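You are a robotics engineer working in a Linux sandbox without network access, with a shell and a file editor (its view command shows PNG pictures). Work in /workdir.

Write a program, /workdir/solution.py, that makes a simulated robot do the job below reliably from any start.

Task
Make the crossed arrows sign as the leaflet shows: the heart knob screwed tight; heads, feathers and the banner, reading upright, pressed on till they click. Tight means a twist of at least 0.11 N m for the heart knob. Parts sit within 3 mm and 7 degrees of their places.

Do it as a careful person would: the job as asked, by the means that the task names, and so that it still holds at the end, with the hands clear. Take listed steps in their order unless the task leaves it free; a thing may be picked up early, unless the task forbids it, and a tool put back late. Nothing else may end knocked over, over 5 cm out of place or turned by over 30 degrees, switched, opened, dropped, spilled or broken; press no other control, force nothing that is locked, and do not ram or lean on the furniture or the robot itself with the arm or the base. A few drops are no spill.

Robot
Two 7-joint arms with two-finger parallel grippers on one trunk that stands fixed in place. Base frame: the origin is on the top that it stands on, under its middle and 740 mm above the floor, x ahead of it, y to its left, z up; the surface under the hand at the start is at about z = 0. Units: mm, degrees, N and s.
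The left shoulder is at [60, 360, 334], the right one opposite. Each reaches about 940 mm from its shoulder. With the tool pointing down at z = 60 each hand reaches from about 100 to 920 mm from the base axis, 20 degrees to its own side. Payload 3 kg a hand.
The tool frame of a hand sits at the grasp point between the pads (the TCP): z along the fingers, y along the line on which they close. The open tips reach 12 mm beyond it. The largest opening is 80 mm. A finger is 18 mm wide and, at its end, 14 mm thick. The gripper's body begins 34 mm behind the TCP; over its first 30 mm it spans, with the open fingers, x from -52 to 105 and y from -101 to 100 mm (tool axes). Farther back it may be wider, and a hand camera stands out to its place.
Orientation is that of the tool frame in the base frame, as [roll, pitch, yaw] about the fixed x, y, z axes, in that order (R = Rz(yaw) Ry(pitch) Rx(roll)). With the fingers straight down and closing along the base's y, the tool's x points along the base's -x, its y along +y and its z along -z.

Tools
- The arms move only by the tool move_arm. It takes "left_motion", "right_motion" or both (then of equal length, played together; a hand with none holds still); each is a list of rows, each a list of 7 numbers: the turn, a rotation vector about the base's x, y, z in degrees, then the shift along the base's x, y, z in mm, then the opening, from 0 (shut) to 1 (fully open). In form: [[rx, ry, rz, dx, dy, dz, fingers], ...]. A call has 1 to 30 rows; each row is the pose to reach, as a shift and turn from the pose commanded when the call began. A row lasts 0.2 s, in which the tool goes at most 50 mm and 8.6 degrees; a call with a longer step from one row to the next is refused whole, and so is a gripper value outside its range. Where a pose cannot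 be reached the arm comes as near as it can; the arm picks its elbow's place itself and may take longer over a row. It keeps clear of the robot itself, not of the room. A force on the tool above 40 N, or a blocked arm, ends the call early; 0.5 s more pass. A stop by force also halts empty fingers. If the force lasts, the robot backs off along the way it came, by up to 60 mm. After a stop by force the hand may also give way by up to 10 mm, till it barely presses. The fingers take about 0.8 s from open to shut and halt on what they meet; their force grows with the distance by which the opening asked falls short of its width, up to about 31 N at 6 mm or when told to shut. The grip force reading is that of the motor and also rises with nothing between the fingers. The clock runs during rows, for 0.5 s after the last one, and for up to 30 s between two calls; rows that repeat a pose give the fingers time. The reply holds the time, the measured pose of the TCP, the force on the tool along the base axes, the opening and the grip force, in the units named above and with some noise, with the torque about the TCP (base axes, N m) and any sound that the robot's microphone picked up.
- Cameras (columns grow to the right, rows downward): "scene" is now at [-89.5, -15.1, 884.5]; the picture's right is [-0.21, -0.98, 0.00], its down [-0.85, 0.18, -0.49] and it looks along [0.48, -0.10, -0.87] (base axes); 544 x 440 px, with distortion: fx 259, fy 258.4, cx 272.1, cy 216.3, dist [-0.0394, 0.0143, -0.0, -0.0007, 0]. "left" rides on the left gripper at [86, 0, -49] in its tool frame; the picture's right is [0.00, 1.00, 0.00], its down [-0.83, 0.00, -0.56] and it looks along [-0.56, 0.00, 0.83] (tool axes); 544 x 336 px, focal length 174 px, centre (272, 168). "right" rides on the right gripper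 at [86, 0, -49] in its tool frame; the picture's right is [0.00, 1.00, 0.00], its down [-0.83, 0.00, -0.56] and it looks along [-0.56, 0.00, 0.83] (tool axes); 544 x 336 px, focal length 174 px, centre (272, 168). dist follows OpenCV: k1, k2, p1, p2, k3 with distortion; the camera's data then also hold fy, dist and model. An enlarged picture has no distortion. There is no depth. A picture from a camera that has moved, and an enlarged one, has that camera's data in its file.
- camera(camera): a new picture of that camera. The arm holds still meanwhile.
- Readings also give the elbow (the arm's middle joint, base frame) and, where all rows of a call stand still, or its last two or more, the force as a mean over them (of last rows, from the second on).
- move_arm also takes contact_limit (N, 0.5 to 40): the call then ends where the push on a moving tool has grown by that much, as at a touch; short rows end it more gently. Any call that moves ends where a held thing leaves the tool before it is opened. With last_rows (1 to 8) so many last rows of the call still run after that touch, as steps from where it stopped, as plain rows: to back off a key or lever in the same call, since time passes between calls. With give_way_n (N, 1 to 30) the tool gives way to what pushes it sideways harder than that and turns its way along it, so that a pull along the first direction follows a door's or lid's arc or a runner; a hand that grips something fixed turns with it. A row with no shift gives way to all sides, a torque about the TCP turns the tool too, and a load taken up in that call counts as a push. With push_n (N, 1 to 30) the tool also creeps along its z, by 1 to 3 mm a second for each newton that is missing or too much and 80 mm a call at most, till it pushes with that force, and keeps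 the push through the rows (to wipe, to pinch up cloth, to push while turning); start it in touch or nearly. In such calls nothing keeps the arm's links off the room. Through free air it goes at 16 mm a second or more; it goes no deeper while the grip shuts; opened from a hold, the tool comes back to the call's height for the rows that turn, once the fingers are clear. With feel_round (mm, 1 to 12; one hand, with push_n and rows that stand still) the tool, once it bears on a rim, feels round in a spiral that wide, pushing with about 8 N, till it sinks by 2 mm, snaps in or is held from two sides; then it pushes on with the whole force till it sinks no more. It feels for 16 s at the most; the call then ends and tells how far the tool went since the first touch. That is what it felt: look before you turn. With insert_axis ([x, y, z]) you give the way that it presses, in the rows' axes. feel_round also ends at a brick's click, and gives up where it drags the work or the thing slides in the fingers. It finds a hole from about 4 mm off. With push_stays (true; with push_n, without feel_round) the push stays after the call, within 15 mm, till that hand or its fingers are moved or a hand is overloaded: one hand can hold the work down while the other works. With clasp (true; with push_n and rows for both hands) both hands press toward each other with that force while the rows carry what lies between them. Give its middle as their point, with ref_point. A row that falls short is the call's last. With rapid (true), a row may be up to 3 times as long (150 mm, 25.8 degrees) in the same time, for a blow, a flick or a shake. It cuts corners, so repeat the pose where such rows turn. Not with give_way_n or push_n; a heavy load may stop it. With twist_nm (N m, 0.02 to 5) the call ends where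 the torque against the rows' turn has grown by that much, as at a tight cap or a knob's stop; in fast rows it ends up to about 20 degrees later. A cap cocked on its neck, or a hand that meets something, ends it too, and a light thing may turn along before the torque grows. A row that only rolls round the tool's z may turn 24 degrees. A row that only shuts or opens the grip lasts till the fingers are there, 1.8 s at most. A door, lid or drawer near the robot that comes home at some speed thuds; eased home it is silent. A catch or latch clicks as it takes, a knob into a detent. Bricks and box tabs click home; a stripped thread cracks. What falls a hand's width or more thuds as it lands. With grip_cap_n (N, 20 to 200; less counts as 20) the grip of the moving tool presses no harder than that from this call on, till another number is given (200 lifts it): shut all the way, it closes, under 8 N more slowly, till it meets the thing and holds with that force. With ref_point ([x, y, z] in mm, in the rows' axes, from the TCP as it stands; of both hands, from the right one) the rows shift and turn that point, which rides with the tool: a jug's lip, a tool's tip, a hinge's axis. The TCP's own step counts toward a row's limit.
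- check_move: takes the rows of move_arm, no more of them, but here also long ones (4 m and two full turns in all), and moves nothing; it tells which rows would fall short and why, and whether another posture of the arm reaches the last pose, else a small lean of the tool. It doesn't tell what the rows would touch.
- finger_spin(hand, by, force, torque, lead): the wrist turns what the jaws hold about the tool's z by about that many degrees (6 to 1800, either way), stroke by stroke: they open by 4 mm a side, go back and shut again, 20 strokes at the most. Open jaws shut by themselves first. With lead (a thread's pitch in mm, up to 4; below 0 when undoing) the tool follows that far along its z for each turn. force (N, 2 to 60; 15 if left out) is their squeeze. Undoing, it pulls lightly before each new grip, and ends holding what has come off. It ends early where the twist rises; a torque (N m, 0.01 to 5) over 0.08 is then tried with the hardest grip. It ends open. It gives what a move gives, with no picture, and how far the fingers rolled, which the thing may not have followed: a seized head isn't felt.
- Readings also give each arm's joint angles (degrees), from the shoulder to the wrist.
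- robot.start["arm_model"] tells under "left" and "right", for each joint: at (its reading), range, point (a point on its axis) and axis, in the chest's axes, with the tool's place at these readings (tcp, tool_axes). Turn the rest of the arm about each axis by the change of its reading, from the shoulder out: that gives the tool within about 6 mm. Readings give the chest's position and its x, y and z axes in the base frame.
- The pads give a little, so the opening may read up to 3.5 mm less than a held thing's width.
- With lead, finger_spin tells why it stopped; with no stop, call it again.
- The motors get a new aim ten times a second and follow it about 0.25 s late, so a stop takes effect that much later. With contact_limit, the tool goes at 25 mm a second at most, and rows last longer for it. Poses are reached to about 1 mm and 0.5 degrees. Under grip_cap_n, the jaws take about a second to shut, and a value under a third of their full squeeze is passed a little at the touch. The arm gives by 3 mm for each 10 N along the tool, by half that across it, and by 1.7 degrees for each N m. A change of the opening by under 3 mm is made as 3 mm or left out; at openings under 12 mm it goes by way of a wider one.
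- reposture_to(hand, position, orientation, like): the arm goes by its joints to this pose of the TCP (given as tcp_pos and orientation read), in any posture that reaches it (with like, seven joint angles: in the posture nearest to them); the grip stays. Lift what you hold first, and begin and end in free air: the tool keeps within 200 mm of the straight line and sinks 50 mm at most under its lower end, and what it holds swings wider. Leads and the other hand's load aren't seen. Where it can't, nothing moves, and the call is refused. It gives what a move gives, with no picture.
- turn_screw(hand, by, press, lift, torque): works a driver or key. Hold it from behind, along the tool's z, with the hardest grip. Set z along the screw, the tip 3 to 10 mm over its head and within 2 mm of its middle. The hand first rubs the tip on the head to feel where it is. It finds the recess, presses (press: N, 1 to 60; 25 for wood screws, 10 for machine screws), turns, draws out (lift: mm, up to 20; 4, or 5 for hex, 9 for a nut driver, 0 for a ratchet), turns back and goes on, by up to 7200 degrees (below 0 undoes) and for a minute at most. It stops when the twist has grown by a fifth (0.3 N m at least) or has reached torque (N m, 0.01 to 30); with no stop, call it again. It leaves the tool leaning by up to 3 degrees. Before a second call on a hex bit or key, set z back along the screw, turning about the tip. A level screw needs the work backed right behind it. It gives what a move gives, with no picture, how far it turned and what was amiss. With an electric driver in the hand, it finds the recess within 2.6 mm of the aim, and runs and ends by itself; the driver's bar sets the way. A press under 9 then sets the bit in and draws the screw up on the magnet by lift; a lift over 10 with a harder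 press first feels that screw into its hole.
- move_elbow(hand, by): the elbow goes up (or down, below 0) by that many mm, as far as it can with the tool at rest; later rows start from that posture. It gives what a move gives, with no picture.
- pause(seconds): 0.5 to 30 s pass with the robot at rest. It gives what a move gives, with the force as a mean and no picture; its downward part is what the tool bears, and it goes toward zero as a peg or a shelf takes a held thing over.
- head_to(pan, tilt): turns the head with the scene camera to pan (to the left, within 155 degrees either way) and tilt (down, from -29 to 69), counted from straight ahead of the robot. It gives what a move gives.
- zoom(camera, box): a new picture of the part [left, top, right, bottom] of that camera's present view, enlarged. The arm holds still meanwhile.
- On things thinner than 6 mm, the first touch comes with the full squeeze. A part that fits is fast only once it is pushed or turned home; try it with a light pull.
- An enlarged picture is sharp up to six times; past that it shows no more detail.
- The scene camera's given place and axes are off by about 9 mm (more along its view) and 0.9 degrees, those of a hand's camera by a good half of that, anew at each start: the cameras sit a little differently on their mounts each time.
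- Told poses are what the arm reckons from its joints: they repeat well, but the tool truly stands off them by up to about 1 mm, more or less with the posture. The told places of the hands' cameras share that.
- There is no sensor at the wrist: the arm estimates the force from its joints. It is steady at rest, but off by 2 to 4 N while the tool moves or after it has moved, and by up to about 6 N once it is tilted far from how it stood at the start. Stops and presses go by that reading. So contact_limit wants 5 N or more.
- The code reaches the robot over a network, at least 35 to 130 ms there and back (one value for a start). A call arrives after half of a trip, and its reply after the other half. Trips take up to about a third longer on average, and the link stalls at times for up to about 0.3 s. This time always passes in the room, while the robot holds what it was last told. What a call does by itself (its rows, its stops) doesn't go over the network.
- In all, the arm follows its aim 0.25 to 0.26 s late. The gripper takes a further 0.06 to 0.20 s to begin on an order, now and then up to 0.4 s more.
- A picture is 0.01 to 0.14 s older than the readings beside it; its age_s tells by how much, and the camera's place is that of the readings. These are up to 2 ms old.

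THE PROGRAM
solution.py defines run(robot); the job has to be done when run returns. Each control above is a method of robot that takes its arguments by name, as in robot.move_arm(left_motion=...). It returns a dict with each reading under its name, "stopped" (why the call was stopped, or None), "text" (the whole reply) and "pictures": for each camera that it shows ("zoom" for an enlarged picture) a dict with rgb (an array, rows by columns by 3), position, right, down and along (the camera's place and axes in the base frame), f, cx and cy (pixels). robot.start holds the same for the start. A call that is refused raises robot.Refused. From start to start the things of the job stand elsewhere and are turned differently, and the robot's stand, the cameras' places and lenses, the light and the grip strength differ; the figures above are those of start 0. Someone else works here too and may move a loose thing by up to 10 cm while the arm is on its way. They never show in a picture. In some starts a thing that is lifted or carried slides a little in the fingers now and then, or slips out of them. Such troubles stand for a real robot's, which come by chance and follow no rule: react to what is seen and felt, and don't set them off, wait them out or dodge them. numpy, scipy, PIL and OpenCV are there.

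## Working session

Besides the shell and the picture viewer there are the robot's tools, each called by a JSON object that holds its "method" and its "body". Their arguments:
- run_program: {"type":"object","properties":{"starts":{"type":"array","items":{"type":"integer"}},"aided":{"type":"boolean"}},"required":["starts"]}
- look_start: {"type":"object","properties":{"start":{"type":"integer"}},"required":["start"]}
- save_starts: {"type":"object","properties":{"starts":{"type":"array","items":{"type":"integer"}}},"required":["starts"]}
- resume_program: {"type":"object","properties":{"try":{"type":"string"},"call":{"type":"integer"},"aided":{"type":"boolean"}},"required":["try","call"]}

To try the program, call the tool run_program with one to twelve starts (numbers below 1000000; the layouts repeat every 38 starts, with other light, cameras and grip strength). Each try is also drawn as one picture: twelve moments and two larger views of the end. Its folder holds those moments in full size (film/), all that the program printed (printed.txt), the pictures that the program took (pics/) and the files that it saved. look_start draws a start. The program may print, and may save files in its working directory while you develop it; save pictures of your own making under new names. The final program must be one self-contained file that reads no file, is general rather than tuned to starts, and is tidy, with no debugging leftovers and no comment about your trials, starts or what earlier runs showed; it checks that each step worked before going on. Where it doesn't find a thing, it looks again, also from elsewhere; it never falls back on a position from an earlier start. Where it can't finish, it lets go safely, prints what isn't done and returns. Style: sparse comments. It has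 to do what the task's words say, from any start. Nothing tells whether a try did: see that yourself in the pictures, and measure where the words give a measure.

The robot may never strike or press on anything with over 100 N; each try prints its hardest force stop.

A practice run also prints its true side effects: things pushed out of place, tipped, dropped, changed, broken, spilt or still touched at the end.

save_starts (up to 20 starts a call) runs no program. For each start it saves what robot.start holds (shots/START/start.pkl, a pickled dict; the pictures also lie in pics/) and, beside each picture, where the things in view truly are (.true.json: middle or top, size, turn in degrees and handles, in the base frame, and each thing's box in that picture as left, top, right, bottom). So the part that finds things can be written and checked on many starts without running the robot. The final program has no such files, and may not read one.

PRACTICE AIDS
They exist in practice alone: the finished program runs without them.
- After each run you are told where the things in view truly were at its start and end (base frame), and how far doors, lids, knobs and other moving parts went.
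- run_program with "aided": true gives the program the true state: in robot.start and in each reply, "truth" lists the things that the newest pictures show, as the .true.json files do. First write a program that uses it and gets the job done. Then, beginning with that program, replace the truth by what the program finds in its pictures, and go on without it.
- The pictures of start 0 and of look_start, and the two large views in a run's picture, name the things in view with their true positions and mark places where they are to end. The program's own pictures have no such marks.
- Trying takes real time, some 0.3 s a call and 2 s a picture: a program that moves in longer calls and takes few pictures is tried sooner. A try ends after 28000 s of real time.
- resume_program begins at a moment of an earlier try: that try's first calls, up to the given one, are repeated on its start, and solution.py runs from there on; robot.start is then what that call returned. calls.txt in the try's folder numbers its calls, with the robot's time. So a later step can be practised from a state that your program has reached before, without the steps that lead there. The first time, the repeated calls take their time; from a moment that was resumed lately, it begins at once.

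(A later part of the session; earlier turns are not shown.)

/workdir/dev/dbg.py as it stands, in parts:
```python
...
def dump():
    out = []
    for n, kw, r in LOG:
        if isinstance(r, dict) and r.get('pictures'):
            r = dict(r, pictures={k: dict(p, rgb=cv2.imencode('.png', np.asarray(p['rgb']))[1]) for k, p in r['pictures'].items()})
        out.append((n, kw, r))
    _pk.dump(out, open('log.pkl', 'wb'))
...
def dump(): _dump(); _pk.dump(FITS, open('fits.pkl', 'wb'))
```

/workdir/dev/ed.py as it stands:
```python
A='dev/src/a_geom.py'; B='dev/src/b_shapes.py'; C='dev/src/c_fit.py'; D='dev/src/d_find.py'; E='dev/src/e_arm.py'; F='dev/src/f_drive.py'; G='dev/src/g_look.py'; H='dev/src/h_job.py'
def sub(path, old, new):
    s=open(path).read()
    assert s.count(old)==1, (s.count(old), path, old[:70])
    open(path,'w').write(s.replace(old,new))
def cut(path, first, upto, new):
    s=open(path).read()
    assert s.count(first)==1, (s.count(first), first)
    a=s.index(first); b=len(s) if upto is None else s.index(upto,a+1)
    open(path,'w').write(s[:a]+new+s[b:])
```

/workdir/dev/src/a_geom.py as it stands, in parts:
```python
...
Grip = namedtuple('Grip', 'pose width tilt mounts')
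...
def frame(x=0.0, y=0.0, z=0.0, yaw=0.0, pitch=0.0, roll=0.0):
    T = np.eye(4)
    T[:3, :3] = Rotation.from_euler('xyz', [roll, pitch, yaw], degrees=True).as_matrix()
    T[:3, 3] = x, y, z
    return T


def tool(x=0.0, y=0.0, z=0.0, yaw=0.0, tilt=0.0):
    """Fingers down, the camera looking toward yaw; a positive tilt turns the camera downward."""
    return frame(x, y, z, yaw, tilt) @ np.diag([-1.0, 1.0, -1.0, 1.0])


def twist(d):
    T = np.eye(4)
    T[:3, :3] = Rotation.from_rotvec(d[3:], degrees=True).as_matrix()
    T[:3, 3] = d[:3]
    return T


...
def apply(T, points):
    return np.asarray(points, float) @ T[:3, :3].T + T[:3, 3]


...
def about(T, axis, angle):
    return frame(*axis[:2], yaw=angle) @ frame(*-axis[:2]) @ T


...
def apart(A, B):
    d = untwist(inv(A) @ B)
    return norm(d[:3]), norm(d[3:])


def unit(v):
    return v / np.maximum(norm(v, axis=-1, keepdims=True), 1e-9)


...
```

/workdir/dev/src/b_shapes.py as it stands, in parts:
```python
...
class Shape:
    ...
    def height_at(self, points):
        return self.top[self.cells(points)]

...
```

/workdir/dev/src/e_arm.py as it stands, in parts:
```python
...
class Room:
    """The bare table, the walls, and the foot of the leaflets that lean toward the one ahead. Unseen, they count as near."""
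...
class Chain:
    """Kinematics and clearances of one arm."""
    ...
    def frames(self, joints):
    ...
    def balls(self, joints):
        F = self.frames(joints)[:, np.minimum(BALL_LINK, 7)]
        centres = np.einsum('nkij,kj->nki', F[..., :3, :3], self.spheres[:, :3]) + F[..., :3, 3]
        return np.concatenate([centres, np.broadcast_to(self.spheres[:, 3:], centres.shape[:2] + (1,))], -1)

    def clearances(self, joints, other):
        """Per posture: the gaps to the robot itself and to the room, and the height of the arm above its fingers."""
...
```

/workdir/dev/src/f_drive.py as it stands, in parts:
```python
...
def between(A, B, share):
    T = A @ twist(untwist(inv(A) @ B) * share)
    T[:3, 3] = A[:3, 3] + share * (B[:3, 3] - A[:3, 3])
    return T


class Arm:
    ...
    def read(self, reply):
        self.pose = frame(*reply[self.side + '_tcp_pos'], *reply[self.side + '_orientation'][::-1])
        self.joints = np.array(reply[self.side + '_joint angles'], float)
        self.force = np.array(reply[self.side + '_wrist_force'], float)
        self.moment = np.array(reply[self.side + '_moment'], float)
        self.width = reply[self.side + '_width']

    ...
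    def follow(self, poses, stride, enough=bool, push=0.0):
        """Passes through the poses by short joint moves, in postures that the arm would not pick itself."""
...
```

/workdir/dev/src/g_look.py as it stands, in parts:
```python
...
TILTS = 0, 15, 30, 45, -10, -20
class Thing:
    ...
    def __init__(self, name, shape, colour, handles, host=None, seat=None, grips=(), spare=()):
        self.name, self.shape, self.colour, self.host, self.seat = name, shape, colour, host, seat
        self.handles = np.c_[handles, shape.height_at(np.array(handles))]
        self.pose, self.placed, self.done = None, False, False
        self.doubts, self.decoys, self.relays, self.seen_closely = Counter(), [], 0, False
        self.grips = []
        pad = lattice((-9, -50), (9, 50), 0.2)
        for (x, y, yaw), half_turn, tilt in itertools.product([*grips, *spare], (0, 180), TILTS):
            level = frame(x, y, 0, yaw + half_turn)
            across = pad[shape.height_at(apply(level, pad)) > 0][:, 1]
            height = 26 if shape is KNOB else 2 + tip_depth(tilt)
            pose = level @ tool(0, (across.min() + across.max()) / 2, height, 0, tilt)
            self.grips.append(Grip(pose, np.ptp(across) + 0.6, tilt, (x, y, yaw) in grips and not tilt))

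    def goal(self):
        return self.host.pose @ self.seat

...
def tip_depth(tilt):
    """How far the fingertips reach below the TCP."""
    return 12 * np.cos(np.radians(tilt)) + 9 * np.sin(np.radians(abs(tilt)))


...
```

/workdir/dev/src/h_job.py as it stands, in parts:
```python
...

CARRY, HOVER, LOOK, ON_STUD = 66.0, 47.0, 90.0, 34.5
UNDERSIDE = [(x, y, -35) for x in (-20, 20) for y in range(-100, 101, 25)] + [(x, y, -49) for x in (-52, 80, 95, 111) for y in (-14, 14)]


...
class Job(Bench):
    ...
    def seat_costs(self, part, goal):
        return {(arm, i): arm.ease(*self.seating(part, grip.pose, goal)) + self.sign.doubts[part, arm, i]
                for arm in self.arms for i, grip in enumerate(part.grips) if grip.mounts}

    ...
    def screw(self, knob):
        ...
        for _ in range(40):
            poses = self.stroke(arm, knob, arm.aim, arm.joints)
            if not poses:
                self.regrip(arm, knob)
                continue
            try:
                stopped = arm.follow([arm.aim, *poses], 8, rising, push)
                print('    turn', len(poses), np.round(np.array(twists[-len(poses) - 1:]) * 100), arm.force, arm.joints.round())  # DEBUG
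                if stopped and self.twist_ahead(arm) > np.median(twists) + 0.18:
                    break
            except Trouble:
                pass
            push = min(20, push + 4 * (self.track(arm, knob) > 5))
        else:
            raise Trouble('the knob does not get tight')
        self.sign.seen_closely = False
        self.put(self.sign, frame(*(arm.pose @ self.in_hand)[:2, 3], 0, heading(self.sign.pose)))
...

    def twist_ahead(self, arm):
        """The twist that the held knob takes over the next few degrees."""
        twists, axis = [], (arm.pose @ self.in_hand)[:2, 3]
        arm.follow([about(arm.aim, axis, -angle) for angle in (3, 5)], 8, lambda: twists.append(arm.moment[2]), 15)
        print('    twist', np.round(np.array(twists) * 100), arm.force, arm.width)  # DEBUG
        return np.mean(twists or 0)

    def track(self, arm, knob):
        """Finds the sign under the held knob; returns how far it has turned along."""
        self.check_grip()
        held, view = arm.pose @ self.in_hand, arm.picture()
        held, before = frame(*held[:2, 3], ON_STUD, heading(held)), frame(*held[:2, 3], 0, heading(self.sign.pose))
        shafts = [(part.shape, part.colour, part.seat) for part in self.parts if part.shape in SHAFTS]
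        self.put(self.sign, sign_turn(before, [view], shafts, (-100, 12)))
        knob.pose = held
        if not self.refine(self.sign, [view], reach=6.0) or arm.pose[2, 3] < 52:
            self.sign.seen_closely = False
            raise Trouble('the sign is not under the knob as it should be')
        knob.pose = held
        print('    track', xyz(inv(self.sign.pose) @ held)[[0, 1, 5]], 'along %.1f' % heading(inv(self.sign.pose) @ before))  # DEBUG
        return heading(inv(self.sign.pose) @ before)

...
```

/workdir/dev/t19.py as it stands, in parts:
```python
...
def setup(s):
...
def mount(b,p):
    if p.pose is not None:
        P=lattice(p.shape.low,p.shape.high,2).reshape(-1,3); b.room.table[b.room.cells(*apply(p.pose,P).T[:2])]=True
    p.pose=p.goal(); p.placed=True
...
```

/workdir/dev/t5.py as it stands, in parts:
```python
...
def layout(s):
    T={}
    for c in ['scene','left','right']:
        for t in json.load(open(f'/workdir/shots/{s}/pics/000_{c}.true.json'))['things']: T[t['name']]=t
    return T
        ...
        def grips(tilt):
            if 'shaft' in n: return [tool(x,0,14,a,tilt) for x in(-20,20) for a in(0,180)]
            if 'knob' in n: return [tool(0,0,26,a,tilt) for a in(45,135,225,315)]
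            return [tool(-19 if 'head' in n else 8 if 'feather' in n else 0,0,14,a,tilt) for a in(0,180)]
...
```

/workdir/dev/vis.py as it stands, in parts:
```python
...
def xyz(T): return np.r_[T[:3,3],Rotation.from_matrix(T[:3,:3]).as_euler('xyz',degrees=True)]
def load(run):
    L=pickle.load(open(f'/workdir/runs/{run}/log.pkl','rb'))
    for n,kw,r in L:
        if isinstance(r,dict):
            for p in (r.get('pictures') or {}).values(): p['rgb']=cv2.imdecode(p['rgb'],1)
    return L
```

```bash
cd /workdir; cat > /tmp/e2.py <<'E'
exec(open('dev/ed.py').read())
cut(H,"    def twist_ahead(self, arm):","    def track(",'''    def resists(self, arm, idle):
        """Turns the held knob on by a few degrees, till it is plain whether it takes a firm twist."""
        twists, axis = [], (arm.pose @ self.in_hand)[:2, 3]

        def firm():
            return len(twists) > 2 and np.mean(twists[-3:]) > TIGHT

        def plain():
            twists.append(arm.moment[2] - idle)
            return firm() or len(twists) > 1 and np.mean(twists) < 0.13

        arm.follow([about(arm.aim, axis, -angle) for angle in (2, 4, 6, 9, 12, 15)], 8, plain, 15)
        print('    twist', np.round(np.array(twists) * 100), arm.force, arm.width)  # DEBUG
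        return firm()

''')
sub(H,"if stopped and self.twist_ahead(arm) > np.median(twists) + 0.18:","if stopped and self.resists(arm, np.median(twists)):")
sub(H,"CARRY, HOVER, LOOK, ON_STUD = 66.0, 47.0, 90.0, 34.5\n","CARRY, HOVER, LOOK, ON_STUD = 66.0, 47.0, 90.0, 34.5\nTIGHT = 0.31  # N m: well over the 0.11 asked, as the reading is noisy\n")
E
python3 /tmp/e2.py; cat dev/vis.py | head; cat > dev/t50.py <<'E'
from t19 import *
for s in map(int,sys.argv[1:]):
    b,T=setup(s); out=[]; t0=time.time()
    for p in b.parts: mount(b,p)
    S=b.sign.pose
    def costs(P): return np.array([min(b.seat_costs(p,P@inv(S)@p.goal()).values()) for p in b.parts])
    c=costs(S); line=f'{s} {xyz(S)[[0,1,5]].astype(int)} {c.round(1)}'
    if c[3:].max()>1.5:
        for t in (-60,-28,28,60): line+=f'\n     turn {t} {costs(S@frame(yaw=t))[3:].round(1)}'
    print(line,flush=True)
E
cd dev; (python3 t50.py $(seq 0 18) > /tmp/a.txt &  python3 t50.py $(seq 19 37) > /tmp/b.txt; wait); cat /tmp/a.txt /tmp/b.txt | sed 's/  */ /g'
```

```text
import sys,pickle,glob,json,os
os.chdir("/workdir")
sys.path.insert(0,'/workdir/dev')
exec(''.join(open(f).read() for f in sorted(glob.glob('/workdir/dev/src/[a-z]_*.py'))))
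np.set_printoptions(precision=2,suppress=True,linewidth=170)
WHITE_SHAFT,BROWN_SHAFT=SHAFTS
SH={'round sign':SIGN,'white arrow shaft':WHITE_SHAFT,'brown arrow shaft':BROWN_SHAFT,'white arrow head':HEAD,'brown arrow head':HEAD,'white arrow feather':FEATHER,'brown arrow feather':FEATHER,'heart knob':KNOB,'word banner':BANNER}
def toolpose(r,h):
    o=r[h+'_orientation']; return frame(*r[h+'_tcp_pos'],o[2],o[1],o[0])
def draw(view,things,up=2,gamma=.7):
0 [332 -38 -87] [0. 0. 0. 0. 0. 0. 0. 0.]
1 [364 -92 -90] [0. 0. 0. 0. 0. 0. 0. 0.]
2 [ 342 -309 -91] [0. 0. 0.1 1. 0. 0.2 2.3 inf]
 turn -60 [1.6 0. 0. 2.6 0. ]
 turn -28 [1.6 0. 0. 3.7 1.6]
 turn 28 [0. 0. 2.5 1.6 6.9]
 turn 60 [0. 0. 3.7 1.7 2.1]
3 [ 381 -510 -85] [0. 0.3 0.6 0. 0.2 1.8 0.8 1.7]
 turn -60 [0.2 0. 0.8 1.8 1.7]
 turn -28 [0. 0. 1.6 1.5 1.7]
 turn 28 [0. 0.8 1.7 0.2 1.3]
 turn 60 [0. 1.5 1.5 0. 0.4]
4 [325 -47 -88] [0. 0. 0. 0. 0. 0. 0. 0.]
5 [368 0 3] [0. 0. 0. 0. 0. 0. 0. 0.]
6 [374 -13 -84] [0. 0. 0. 0. 0. 0. 0. 0.]
7 [ 325 -470 -89] [0.9 1.3 2. 0.6 1.1 2.8 1.6 4. ]
 turn -60 [1.5 0.5 1.8 3.5 2.5]
 turn -28 [0.9 0.8 1.7 2. inf]
 turn 28 [0.5 1.9 3.6 1.5 1.9]
 turn 60 [0.8 1.7 2. 0.9 1.8]
8 [ 366 -307 -169] [0. 0. 0. 1.6 0.4 0. 0.2 0. ]
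 turn -60 [1.5 1.6 0. 0. 0. ]
 turn -28 [1.8 0.9 0. 0. 0. ]
 turn 28 [1.7 0. 0. 1.5 0. ]
 turn 60 [0.9 0. 0. 1.9 1.1]
9 [254 21 -91] [0. 0. 0. 0. 0. 0. 0. 3.2]
 turn -60 [0. 0. 0. 0. 0.]
 turn -28 [0. 0. 0. 0.2 0. ]
 turn 28 [0. 0. 0. 0. 0.1]
 turn 60 [0. 0. 0.1 0. 0. ]
10 [363 -62 -94] [0. 0. 0. 0. 0. 0. 0. 0.]
11 [ 339 -441 -87] [0.9 1.2 1.9 0.5 1. 2.4 1.6 4. ]
 turn -60 [1.5 0.4 0.3 3.2 2.1]
 turn -28 [0.9 0.6 1.7 2. inf]
 turn 28 [0.4 0.3 3.2 1.6 2. ]
 turn 60 [0.6 1.6 2. 0.9 1.8]
12 [314 -1 -92] [0. 0. 0. 0. 0. 0. 0. 0.]
13 [360 11 3] [0. 0. 0. 0. 0. 0. 0. 0.]
14 [391 -8 -92] [0. 0. 0. 0. 0. 0. 0. 0.]
15 [ 356 -336 -88] [ 0. 0. 0.1 0.7 0. 0.5 1.7 13.1]
 turn -60 [1.8 0.3 0. 2.3 0.1]
 turn -28 [1.1 0. 0. 2.4 2.3]
 turn 28 [0.3 0. 2.2 1.7 2.7]
 turn 60 [0. 0. 2.5 1.2 1.8]
16 [ 349 -422 10] [1.2 0.8 1.8 0. 2.2 1.7 0.4 0.9]
 turn -60 [0.3 0.2 2.7 1.3 1.8]
 turn -28 [0.6 1.6 1.8 0.7 1.6]
 turn 28 [0.1 2.6 1.3 0.3 0.3]
 turn 60 [1.6 1.8 0.8 0.5 0.3]
17 [351 -36 -88] [0. 0. 0. 0. 0. 0. 0. 0.]
18 [263 -32 78] [0. 0. 0. 0. 0. 0. 0. 0.]
19 [ 344 -394 -104] [1.2 1. 2. 0.9 0.8 1.5 2.1 inf]
 turn -60 [1.6 0.6 0. 2.8 0.4]
 turn -28 [1.5 0.5 0.1 3.6 2.6]
 turn 28 [0.6 0. 2.7 1.6 4.7]
 turn 60 [0.5 0.1 3.6 1.5 1.9]
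20 [ 374 -434 -87] [0.3 0.7 1.1 0.1 0.4 1.6 1.8 2. ]
 turn -60 [1. 0. 0. 1.7 1.2]
 turn -28 [0.3 0.1 0.4 1.6 2. ]
 turn 28 [0. 0.1 1.7 1. 1.7]
 turn 60 [0.1 0.3 1.6 0.4 1.3]
21 [366 -37 0] [0. 0. 0. 0. 0. 0. 0. 0.]
22 [385 15 89] [ 0. 0. 0. 0. 0. 0. 0. inf]
 turn -60 [0. 0. 0. 0. 0.]
 turn -28 [ 0. 0. 0. 0. inf]
 turn 28 [ 0. 0. 0. 0. inf]
 turn 60 [0. 0. 0. 0. 0.]
23 [ 390 -304 -86] [0. 0. 0. 0.1 0. 0. 0.6 1.2]
24 [ 365 -462 -89] [0.3 0.7 1.1 0.1 0.5 1.6 1.7 1.9]
 turn -60 [0.9 0. 1.1 1.7 1.8]
 turn -28 [0.3 0.1 1.8 1.6 2.1]
 turn 28 [0. 1.1 1.7 1. 1.7]
 turn 60 [0.1 1.8 1.6 0.3 1.2]
25 [373 9 -96] [0. 0. 0. 0. 0. 0. 0. 0.]
26 [240 -80 -4] [0. 0. 0. 0. 0. 0. 0. 0.]
27 [ 361 -124 -96] [0. 0. 0. 0. 0. 0. 0. 0.]
28 [ 330 -417 -8] [1.3 1.2 1.8 1. 2.3 2. 0.9 1.7]
 turn -60 [0.7 0.1 4.9 1.7 3.9]
 turn -28 [0.8 1.2 4.2 1.4 1.8]
 turn 28 [0.1 4.6 1.7 0.7 1. ]
 turn 60 [1. 4.2 1.4 0.7 0.5]
29 [340 -8 173] [0. 0. 0. 0. 0. 0. 0. 0.]
30 [ 317 -328 18] [0. 0.1 0.8 0. 4.9 2.3 0.1 1.8]
 turn -60 [0. 0. 8.6 1.6 4.8]
 turn -28 [0. 1.2 6.1 1.6 1.8]
 turn 28 [0. 8.2 1.6 0. 1.1]
 turn 60 [1. 6.1 1.6 0. 0.1]
31 [322 -35 -87] [0. 0. 0. 0. 0. 0. 0. 0.]
32 [ 203 -113 170] [0. 0. 0. 0. 0. 0. 0. 0.]
33 [ 338 -236 -88] [0. 0. 0. 0. 0. 0. 1.6 1.3]
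 turn -60 [0.4 0. 0. 0.1 0. ]
 turn -28 [0. 0. 0. 1.5 0. ]
 turn 28 [0. 0. 0.1 0.5 5.1]
 turn 60 [0. 0. 1.4 0. 1.7]
34 [ 295 -353 139] [0.2 1.2 1.7 inf 1.7 0. 0.7 0. ]
 turn -60 [9.7 inf 1.8 0. 1.1]
 turn -28 [inf 4.5 1.5 0.1 0. ]
 turn 28 [inf 1.8 0. 8.2 0.1]
 turn 60 [5.2 1.5 0.1 inf 1.6]
35 [ 320 -247 -88] [0. 0. 0. 0. 0. 0. 3.1 5.4]
 turn -60 [1.4 0. 0. 0.9 0. ]
 turn -28 [0.1 0. 0. 4. 0.2]
 turn 28 [0. 0. 0.8 1.7 inf]
 turn 60 [0. 0. 4. 0.2 2.6]
36 [ 202 88 -167] [0. 0. 0. 0. 0. 0. 0. 0.]
37 [333 9 -8] [0. 0. 0. 0. 0. 0. 0. 0.]
```

```bash
cd /workdir/dev; cat > t51.py <<'E'
from vis import *
rows=[]
for d in sorted(glob.glob('/workdir/runs/03[012]_*')):
    L=pickle.load(open(d+'/log.pkl','rb')); st=L[0][2]; room=Room(); C={h:Chain(h,st,room) for h in('left','right')}
    last=st
    for k,(n,kw,r) in enumerate(L[1:],1):
        if n=='reposture_to':
            h=kw['hand']; o='left' if h=='right' else 'right'; q0=np.array(last[h+'_joint angles']); q1=np.array(kw['like'])
            held=last[h+'_finger_force']>10 and last[h+'_width']>5
            if np.abs(q1-q0)[:6].max()>20 or isinstance(r,str):
                Q=np.linspace(q0,q1,21); P=C[h].frames(Q)[:,7]; ends=P[[0,-1],:3,3]
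                u=unit(ends[1]-ends[0]); rel=P[:,:3,3]-ends[0]; t=(rel@u).clip(0,norm(ends[1]-ends[0])); stray=norm(rel-t[:,None]*u,axis=1).max()
                other=np.vstack([C[o].balls(last[o+'_joint angles'])[0],C[o].foot]); own=C[h].clearances(Q,other)[0]
                tilt=np.degrees(np.arccos((-P[:,2,2]).clip(-1,1)))
                rows.append((d[-11:],k,h,held,isinstance(r,str),stray,ends[:,2].min()-P[:,2,3].min(),own[0],own.min(),own[-1],tilt[0],tilt.max(),tilt[-1],np.abs(q1-q0).max(),q0,q1))
        if isinstance(r,dict) and 'left_joint angles' in r: last=r
pickle.dump(rows,open('/tmp/rows.pkl','wb'))
for held in (0,1):
    R=[r for r in rows if r[3]==held]; print('held',held,len(R),'refused',sum(r[4] for r in R))
seen=set()
for r in rows:
    key=(r[0],tuple(r[14].round(-1)),tuple(r[15].round(-1)))
    if (r[4] or r[3] and r[11]>8) and key not in seen and len(seen)<70:
        seen.add(key); print(r[0][:3],r[0][-2:],r[1],r[2][0],'H' if r[3] else '-','REF' if r[4] else 'ok ','stray %d sink %d own %d %d %d tilt %d %d %d dq %d'%r[5:14])
E
python3 t51.py
```

```text
held 0 529 refused 41
held 1 205 refused 40
030 38 295 l - REF stray 65 sink 0 own 67 -21 -21 tilt 6 19 19 dq 40
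030 38 296 l - REF stray 64 sink 0 own 67 -17 -17 tilt 6 19 19 dq 41
030 38 297 l - REF stray 65 sink 0 own 67 -25 -25 tilt 6 19 19 dq 48
030 52 123 l - REF stray 22 sink 6 own 64 -28 -25 tilt 0 3 0 dq 108
030 52 124 l - REF stray 18 sink 0 own 64 -30 -30 tilt 0 1 0 dq 102
030 52 126 l - REF stray 19 sink 0 own 35 -21 -21 tilt 24 24 0 dq 51
030 52 127 l - REF stray 19 sink 0 own 35 -33 -33 tilt 24 24 0 dq 49
030 52 128 l - REF stray 22 sink 0 own 35 -27 -27 tilt 24 24 0 dq 43
030 52 130 l - REF stray 10 sink 0 own 42 -23 -23 tilt 6 6 0 dq 27
030 52 131 l - REF stray 10 sink 0 own 42 -33 -33 tilt 6 6 0 dq 158
030 52 132 l - REF stray 8 sink 0 own 42 -28 -28 tilt 6 6 0 dq 164
030 52 133 l - REF stray 10 sink 0 own 42 -23 -23 tilt 6 6 0 dq 170
030 52 134 l - REF stray 8 sink 0 own 42 -30 -30 tilt 6 6 0 dq 248
030 52 135 l - REF stray 7 sink 0 own 42 -25 -25 tilt 6 6 0 dq 254
030 52 136 l - REF stray 23 sink 3 own 42 -36 -36 tilt 6 8 0 dq 242
030 52 137 l - REF stray 23 sink 3 own 42 -35 -35 tilt 6 8 0 dq 62
030 60 106 l - REF stray 39 sink 1 own 45 -29 -29 tilt 0 2 0 dq 225
030 60 107 l - REF stray 27 sink 15 own 45 -24 -24 tilt 0 4 0 dq 219
030 60 108 l - REF stray 53 sink 0 own 45 -33 -33 tilt 0 0 0 dq 231
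030 60 110 l - REF stray 9 sink 0 own 60 -20 -20 tilt 9 9 0 dq 98
030 60 111 l - REF stray 11 sink 0 own 60 -29 -29 tilt 9 9 0 dq 69
030 60 113 l - REF stray 14 sink 0 own 68 -24 -24 tilt 36 36 0 dq 40
030 60 114 l - REF stray 15 sink 0 own 68 -33 -33 tilt 36 36 0 dq 32
030 60 115 l - REF stray 17 sink 0 own 68 -20 -20 tilt 36 36 0 dq 46
030 60 116 l - REF stray 15 sink 0 own 68 -25 -25 tilt 36 36 0 dq 49
030 60 117 l - REF stray 14 sink 0 own 68 -30 -30 tilt 36 36 0 dq 55
030 60 118 l - REF stray 21 sink 0 own 68 -21 -21 tilt 36 36 0 dq 44
030 60 119 l - REF stray 15 sink 0 own 68 -35 -35 tilt 36 36 0 dq 61
030 65 302 l - REF stray 66 sink 0 own 61 -31 -31 tilt 23 23 0 dq 58
030 65 303 l - REF stray 69 sink 0 own 61 -36 -36 tilt 23 23 0 dq 53
030 65 304 l - REF stray 66 sink 0 own 61 -31 -31 tilt 23 23 0 dq 161
030 65 305 l - REF stray 69 sink 0 own 61 -36 -36 tilt 23 23 0 dq 167
030 66 369 l - REF stray 75 sink 0 own 68 1 1 tilt 0 1 0 dq 47
030 66 370 l - REF stray 71 sink 0 own 68 7 7 tilt 0 1 0 dq 49
030 66 371 l - REF stray 77 sink 0 own 68 -4 -4 tilt 0 3 0 dq 57
030 66 376 l - REF stray 4 sink 3 own 11 -20 -20 tilt 0 0 0 dq 57
030 66 377 l - REF stray 0 sink 0 own 11 -14 -14 tilt 0 0 0 dq 63
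030 66 378 l - REF stray 16 sink 16 own 11 -25 -25 tilt 0 1 0 dq 51
030 66 379 l - REF stray 6 sink 5 own 11 -9 -9 tilt 0 0 0 dq 69
031 45 608 r H ok  stray 45 sink 0 own 36 36 36 tilt 0 33 33 dq 77
031 45 609 r H ok  stray 43 sink 16 own 36 18 18 tilt 33 33 0 dq 66
031 66 534 l - REF stray 2 sink 0 own 42 7 7 tilt 8 8 0 dq 65
031 66 535 l - REF stray 2 sink 0 own 42 2 2 tilt 8 8 0 dq 59
032 60 119 l H ok  stray 6 sink 1 own 18 17 30 tilt 20 20 20 dq 23
032 66 517 r H ok  stray 65 sink 0 own 51 51 63 tilt 0 30 30 dq 102
032 66 518 r H REF stray 66 sink 18 own 63 20 20 tilt 29 29 0 dq 102
032 66 519 r H REF stray 74 sink 26 own 63 20 20 tilt 29 29 0 dq 97
032 66 520 r H REF stray 57 sink 10 own 63 18 18 tilt 29 30 0 dq 116
032 66 521 r H REF stray 33 sink 0 own 63 30 30 tilt 29 36 0 dq 118
032 66 522 r H REF stray 27 sink 0 own 63 31 31 tilt 29 35 0 dq 115
032 66 563 r H REF stray 84 sink 8 own 47 19 19 tilt 0 24 0 dq 86
032 66 564 r H REF stray 87 sink 9 own 47 20 20 tilt 0 23 0 dq 78
032 66 565 r H REF stray 80 sink 8 own 47 18 18 tilt 0 25 0 dq 93
032 66 566 r H ok  stray 40 sink 0 own 47 47 50 tilt 0 52 52 dq 103
032 66 567 r H ok  stray 42 sink 0 own 51 30 30 tilt 52 52 0 dq 103
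032 66 584 r H REF stray 43 sink 0 own 32 32 48 tilt 0 49 49 dq 71
032 66 586 r H REF stray 57 sink 0 own 32 32 51 tilt 0 47 47 dq 70
032 66 587 r H REF stray 49 sink 20 own 32 22 22 tilt 0 19 0 dq 174
032 66 588 r H REF stray 53 sink 13 own 32 22 22 tilt 0 17 0 dq 172
032 66 590 r H REF stray 21 sink 6 own 32 15 40 tilt 0 38 38 dq 103
032 66 591 r H REF stray 39 sink 3 own 32 23 40 tilt 0 37 36 dq 99
032 66 592 r H REF stray 27 sink 0 own 32 32 43 tilt 0 39 39 dq 82
032 66 593 r H REF stray 41 sink 6 own 32 17 40 tilt 0 52 52 dq 111
032 66 594 r H REF stray 123 sink 0 own 32 32 41 tilt 0 78 78 dq 114
032 66 597 r H REF stray 49 sink 0 own 32 32 53 tilt 0 38 38 dq 75
032 66 598 r H REF stray 56 sink 8 own 32 22 22 tilt 0 15 0 dq 169
032 66 600 r H REF stray 42 sink 0 own 32 32 52 tilt 0 54 54 dq 108
032 66 601 r H ok  stray 52 sink 0 own 32 32 51 tilt 0 61 61 dq 107
032 66 602 r H ok  stray 51 sink 0 own 50 44 44 tilt 62 62 0 dq 106
032 66 614 r H ok  stray 115 sink 0 own 44 40 41 tilt 0 9 0 dq 98
```

```bash
cd /workdir/dev; cat > t52.py <<'E'
from vis import *
rows=pickle.load(open('/tmp/rows.pkl','rb')); st=pickle.load(open('/workdir/shots/0/start.pkl','rb')); room=Room(); C={h:Chain(h,st,room) for h in('left','right')}
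seen=set()
for r in rows:
    if not r[3] and not(r[0][:3]=='032' and r[4]): continue
    key=(r[0],tuple(r[14].round(-1)),tuple(r[15].round(-1)))
    if key in seen: continue
    seen.add(key)
    P=C[r[2]].frames(np.linspace(r[14],r[15],21))[:,7]
    S=[between(P[0],P[-1],t) for t in np.linspace(0,1,21)]
    dev=max(min(apart(T,s)[1] for s in S) for T in P)
    if r[4] or dev>6 or r[11]>8: print(r[0][:3],r[0][-2:],r[1],'H' if r[3] else '-','REF' if r[4] else 'ok ','dev %d total %d tiltmax %d'%(dev,apart(P[0],P[-1])[1],r[11]),'own %d'%r[8],r[14].astype(int),r[15].astype(int))
E
python3 t52.py | sed 's/  */ /g' | head -60
```

```text
031 45 608 H ok dev 6 total 43 tiltmax 33 own 36 [-20 13 -30 136 13 32 103] [-58 7 47 142 79 -9 98]
031 45 609 H ok dev 2 total 37 tiltmax 33 own 18 [-52 7 41 143 77 -7 101] [-108 22 108 162 136 -31 70]
031 66 451 H ok dev 144 total 69 tiltmax 0 own 39 [ 2 8 47 160 -26 15 -161] [ 6 4 24 162 -8 13 92]
032 60 119 H ok dev 1 total 0 tiltmax 20 own 17 [ 36 76 61 62 -42 74 -97] [ 39 61 41 73 -19 64 -107]
032 66 517 H ok dev 5 total 34 tiltmax 30 own 51 [-57 -37 91 151 58 44 -2] [ 4 -10 -5 155 -43 7 36]
032 66 518 H REF dev 6 total 44 tiltmax 29 own 20 [ 3 -10 -5 155 -44 8 37] [ 65 15 -102 158 -146 -29 76]
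032 66 519 H REF dev 5 total 44 tiltmax 29 own 20 [ 3 -10 -5 155 -44 8 37] [ 63 21 -102 159 -138 -31 66]
032 66 520 H REF dev 8 total 44 tiltmax 30 own 18 [ 3 -10 -5 155 -44 8 37] [ 70 8 -103 156 -160 -26 93]
032 66 521 H REF dev 16 total 44 tiltmax 36 own 30 [ 3 -10 -5 155 -44 8 37] [-114 -16 77 158 -146 -29 75]
032 66 522 H REF dev 15 total 44 tiltmax 35 own 31 [ 3 -10 -5 155 -44 8 37] [-112 -12 77 157 -153 -28 84]
032 66 563 H REF dev 24 total 75 tiltmax 24 own 19 [ 92 -37 -90 152 -59 45 -88] [ 65 16 -102 158 -146 -29 -104]
032 66 564 H REF dev 23 total 75 tiltmax 23 own 20 [ 92 -37 -90 152 -59 45 -88] [ 63 21 -102 159 -138 -31 -113]
032 66 565 H REF dev 25 total 75 tiltmax 25 own 18 [ 92 -37 -90 152 -59 45 -88] [ 67 12 -103 157 -153 -27 -95]
032 66 566 H ok dev 18 total 63 tiltmax 52 own 47 [ 92 -37 -90 152 -59 45 -88] [ -10 -25 -6 155 -104 8 -93]
032 66 567 H ok dev 12 total 64 tiltmax 52 own 30 [ -10 -25 -6 155 -103 8 -95] [-113 -14 77 157 -149 -28 -99]
032 66 584 H REF dev 3 total 90 tiltmax 49 own 32 [-117 -19 78 159 -140 -31 -109] [-82 -19 37 158 -69 -31 -99]
032 66 586 H REF dev 2 total 99 tiltmax 47 own 32 [-117 -19 78 159 -140 -31 -109] [-128 -9 73 146 -70 -29 -97]
032 66 587 H REF dev 19 total 0 tiltmax 19 own 22 [-117 -19 78 159 -140 -31 -109] [ 9 19 -95 156 -141 -31 -155]
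032 66 588 H REF dev 17 total 0 tiltmax 17 own 22 [-117 -19 78 159 -140 -31 -109] [ 9 14 -93 154 -149 -29 -146]
032 66 590 H REF dev 8 total 132 tiltmax 38 own 15 [-117 -19 78 159 -140 -31 -109] [-97 -29 88 155 -37 5 -52]
032 66 591 H REF dev 9 total 128 tiltmax 37 own 23 [-117 -19 78 159 -140 -31 -109] [-99 -20 77 153 -41 17 -71]
032 66 592 H REF dev 11 total 132 tiltmax 39 own 32 [-117 -19 78 159 -140 -31 -109] [-105 -17 87 145 -57 -1 -40]
032 66 593 H REF dev 9 total 141 tiltmax 52 own 17 [-117 -19 78 159 -140 -31 -109] [-95 -42 87 154 -29 17 -55]
032 66 594 H REF dev 37 total 177 tiltmax 78 own 32 [-117 -19 78 159 -140 -31 -109] [-21 -22 -11 133 -26 -11 -43]
032 66 597 H REF dev 1 total 93 tiltmax 38 own 32 [-117 -19 78 159 -140 -31 -109] [-132 -16 83 150 -65 -19 -101]
032 66 598 H REF dev 15 total 0 tiltmax 15 own 22 [-117 -19 78 159 -140 -31 -109] [ 9 10 -91 153 -156 -28 -137]
032 66 600 H REF dev 15 total 65 tiltmax 54 own 32 [-117 -19 78 159 -140 -31 -109] [ -8 -29 -10 155 -103 5 -97]
032 66 601 H ok dev 17 total 72 tiltmax 61 own 32 [-117 -19 78 159 -140 -31 -109] [ -9 -34 -10 154 -107 10 -95]
032 66 602 H ok dev 24 total 70 tiltmax 62 own 44 [ -9 -34 -10 154 -108 10 -93] [ 97 -49 -98 150 -73 51 -80]
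032 66 614 H ok dev 9 total 92 tiltmax 9 own 40 [ 98 -47 -98 150 -72 50 -81] [ 0 -8 0 167 0 20 -48]
032 66 665 H ok dev 5 total 127 tiltmax 28 own 40 [ 7 -21 -11 164 -6 36 -118] [ 32 1 -55 141 27 59 -36]
032 66 666 H ok dev 5 total 88 tiltmax 30 own 47 [ 19 1 -42 141 26 58 -35] [ 65 24 -82 139 53 64 39]
032 66 667 H ok dev 7 total 66 tiltmax 24 own 35 [ 64 23 -81 140 52 62 40] [104 48 -90 158 71 52 109]
032 66 679 H ok dev 14 total 165 tiltmax 21 own 35 [104 47 -90 158 71 51 109] [ 51 15 -72 140 32 58 -53]
032 66 680 H ok dev 7 total 172 tiltmax 21 own 40 [ 48 13 -69 140 29 57 -51] [ 17 -9 -19 152 -5 36 -177]
032 66 715 H ok dev 7 total 137 tiltmax 21 own 40 [ 20 -24 -28 165 -19 38 -80] [ 10 -3 -4 158 -30 39 79]
032 66 727 H ok dev 2 total 75 tiltmax 21 own 37 [ 10 -3 -3 158 -30 39 79] [-37 -27 45 163 30 40 100]
032 66 762 H ok dev 6 total 54 tiltmax 6 own 46 [-43 -31 50 164 36 43 -85] [ -66 -4 0 124 0 60 -180]
032 66 787 H ok dev 134 total 89 tiltmax 0 own 40 [ -32 -31 -8 155 -5 55 -186] [-70 -19 2 145 0 53 51]
032 66 796 H ok dev 9 total 0 tiltmax 9 own 24 [ 49 -30 14 154 8 55 -62] [ 25 20 54 107 -19 61 -32]
032 66 801 H ok dev 7 total 179 tiltmax 6 own 23 [ 26 20 53 107 -18 61 -32] [ 6 -19 11 145 4 53 74]
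032 66 859 H ok dev 5 total 140 tiltmax 23 own 43 [ 41 2 4 150 0 27 -44] [-38 4 57 156 79 -8 -12]
032 66 860 H REF dev 3 total 97 tiltmax 23 own 32 [-36 4 56 155 81 -8 -14] [-116 18 102 159 142 -30 -15]
032 66 861 H REF dev 3 total 97 tiltmax 23 own 33 [-36 4 56 155 81 -8 -14] [-118 14 102 157 149 -28 -24]
032 66 862 H REF dev 14 total 97 tiltmax 27 own 21 [-36 4 56 155 81 -8 -14] [ 62 -16 -77 158 146 -29 -19]
032 66 863 H REF dev 6 total 139 tiltmax 43 own 38 [-36 4 56 155 81 -8 -14] [-76 -8 66 157 -28 -20 -63]
032 66 864 H REF dev 6 total 110 tiltmax 51 own 42 [-36 4 56 155 81 -8 -14] [-88 -6 68 155 -29 -28 -40]
032 66 865 H ok dev 4 total 0 tiltmax 27 own 57 [-36 4 56 155 81 -8 -14] [-67 -36 92 158 99 26 -11]
032 66 900 H ok dev 8 total 46 tiltmax 27 own 41 [ 92 -41 -89 153 -63 48 -72] [ -11 -10 6 156 37 8 -132]
032 66 901 H REF dev 9 total 61 tiltmax 27 own 32 [ -11 -10 5 156 37 8 -131] [-115 20 102 159 139 -31 -191]
032 66 902 H REF dev 10 total 61 tiltmax 27 own 33 [ -11 -10 5 156 37 8 -131] [-117 16 102 158 146 -29 -200]
032 66 903 H REF dev 19 total 61 tiltmax 36 own 21 [ -11 -10 5 156 37 8 -131] [ 64 -20 -77 159 139 -31 -192]
032 66 904 H ok dev 5 total 28 tiltmax 41 own 38 [ -11 -10 5 156 37 8 -131] [-64 -15 41 158 -50 -11 -32]
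032 66 905 H REF dev 5 total 50 tiltmax 40 own 24 [-64 -15 41 157 -52 -11 -31] [-117 -21 77 159 -138 -31 67]
032 66 906 H REF dev 9 total 50 tiltmax 40 own 32 [-64 -15 41 157 -52 -11 -31] [-110 -9 77 156 -160 -27 93]
032 79 445 H REF dev 6 total 46 tiltmax 19 own 12 [ 28 10 -114 159 -158 -26 -139] [ 4 2 -48 159 -64 0 -151]
032 79 446 H REF dev 22 total 74 tiltmax 22 own 12 [ 28 10 -114 159 -158 -26 -139] [ -15 2 -11 150 1 27 -167]
032 79 447 H ok dev 3 total 42 tiltmax 21 own 12 [ 28 10 -114 159 -158 -26 -139] [ -1 7 -67 157 -83 -11 -158]
032 79 448 H REF dev 7 total 43 tiltmax 21 own 36 [ -3 7 -65 156 -87 -11 -154] [ -39 2 11 150 -1 27 -166]
032 79 449 H REF dev 9 total 43 tiltmax 22 own 36 [ -3 7 -65 156 -87 -11 -154] [ 4 2 -31 150 3 27 -169]
```

```bash
cd /workdir/dev; cat > t53.py <<'E'
from t19 import *
for s in range(38):
    T=layout(s); Lf=[t for n,t in T.items() if 'leaflet' in n and 'size' in t]
    out=[]
    for n in names:
        if n not in T: out.append('?'+n[:1]+n.split()[-1][:2]); continue
        t=T[n]; P=apply(frame(*t['centre'][:2],0,t['yaw']),SH[n].corners)
        for l in Lf:
            Q=apply(inv(frame(*l['centre'][:2],0,0)),P); m=np.abs(Q[:,1])<l['size'][0]/2
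            gap=(-l['size'][1]/2-Q[m,0]).min() if m.any() else 999
            if gap<70 and n!='round sign': out.append('%s gap %d yaw %d'%(n.replace('arrow ',''),gap,t['yaw']))
        for b in (-360,360):
            r=norm(np.array(t['centre'][:2])-(60,b))
            if r<175: out.append('%s r %d'%(n.replace('arrow ',''),r))
    print(s,[round(l['yaw']) for l in Lf],'; '.join(out))
E
python3 t53.py; cat t43.py
```

```text
0 [-90] white head r 144
1 [-94] brown head gap 38 yaw -13
2 [-90] heart knob r 161; brown head r 160
3 [-90] white head r 128; brown head r 134
4 [-90] white shaft gap 20 yaw -82; heart knob r 125
5 [-91] white shaft gap 59 yaw 10
6 [-91] brown shaft gap 58 yaw 1
7 [-88] white shaft gap 48 yaw 0; brown shaft gap 30 yaw 10
8 [-90] 
9 [-92] brown feather gap 33 yaw -34; word banner gap 64 yaw 129
10 [-90] heart knob r 170; brown feather gap 69 yaw -5
11 [-87] white shaft gap 55 yaw -95; ?hkn
12 [-92] white shaft gap 31 yaw -7; brown shaft gap 63 yaw 9; white head r 143
13 [-90] brown head r 140
14 [-90] 
15 [-88] heart knob gap 59 yaw 3; ?whe
16 [-88] 
17 [-85] brown shaft gap 39 yaw 3
18 [-90] white shaft gap 29 yaw -91; brown shaft gap 45 yaw -102; white head r 165
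19 [-90] 
20 [-90] white shaft r 123; brown head r 135
21 [-89] 
22 [-89] white shaft gap 18 yaw 8
23 [-90] brown shaft gap 69 yaw 1; ?wba
24 [] white head r 163
25 [-91] white head gap 62 yaw 157; white feather gap 49 yaw -18
26 [-91] white shaft gap 17 yaw -19; ?hkn; brown head gap 58 yaw -152; word banner gap 35 yaw -146
27 [-89] brown shaft gap 64 yaw -11
28 [-90] brown shaft gap 27 yaw 2; ?hkn
29 [-90] brown shaft r 159; brown feather gap 39 yaw 174
30 [-90] ?hkn
31 [-90] white head r 143; brown head r 165
32 [-90] brown shaft gap 34 yaw -63
33 [-90] ?hkn; ?bfe
34 [-90] brown shaft gap 21 yaw 92; ?bfe
35 [-90] white head r 138; white feather r 164; ?wba
36 [-90] brown feather gap 45 yaw 60
37 [-91] white shaft r 127
from t19 import *
b,T=setup(3)
for p in b.parts[:3]: mount(b,p)
p=b.parts[3]; a=b.arms[0]; print(xyz(p.pose))
for h in [(-18,-13,10),(-23,-17,10)]:
  for tilt in (-35,-30,-20,0,30,40,45):
    best=[]
    for yaw in range(0,360,15):
        edge = 9 * np.sign(tilt) * np.cos(np.radians(tilt)) - 12 * np.sin(np.radians(tilt))
        P=p.pose@frame(*h, yaw) @ tool(-edge, 0, tip_depth(tilt), 0, tilt)
        q=a.chain.solve(P)
        if len(q):
            own,room,hh=a.chain.clearances(q,a.obstacle()); k=own.argmax()
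            best.append((round(own[k]),yaw,round(hh[k]),int(b.cramped(P)),[round(a.ease(X),1) for X in [P,raised(P,16),*a.ascent(P,LOOK)]],q[k].round()))
    best.sort(key=lambda x:-x[0]); print(h,tilt,round(norm(P[:2,3]-a.base)),best[:1])
t=time.time(); print('presses',[(round(c,1),k[0].side,k[1:]) for c,k,_ in b.presses(p)][:8],time.time()-t)
```

```bash
cd /workdir; cat > /tmp/e3.py <<'E'
exec(open('dev/ed.py').read())
# grips on a shaft's pegs; looser grips on a head
cut(G,"        for (x, y, yaw), half_turn, tilt in","    def goal(self)",'''        for (x, y, yaw, floor), half_turn, tilt in itertools.product([*grips, *spare], (0, 180), TILTS):
            level = frame(x, y, 0, yaw + half_turn)
            points = pad[np.abs(pad[..., 1]) < (14 if floor > 12 else 50)]
            across = points[shape.height_at(apply(level, points)) > floor + 2][:, 1]
            pose = level @ tool(0, (across.min() + across.max()) / 2, floor + 2 + tip_depth(tilt), 0, tilt)
            self.grips.append(Grip(pose, np.ptp(across) + 0.6, tilt, (x, y, yaw, floor) in grips and not tilt))

''')
E
grep -n "height = 26" dev/src/g_look.py; grep -n "handles" dev/src/*.py
```

```text
25:            height = 26 if shape is KNOB else 2 + tip_depth(tilt)
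dev/src/g_look.py:15:    def __init__(self, name, shape, colour, handles, host=None, seat=None, grips=(), spare=()):
dev/src/g_look.py:17:        self.handles = np.c_[handles, shape.height_at(np.array(handles))]
dev/src/h_job.py:126:        handles = thing.handles[:1] if thing.placed else thing.handles
dev/src/h_job.py:127:        for arm, (i, handle), yaw, tilt in itertools.product(self.arms, enumerate(handles), range(0, 360, 30), tilts):
```

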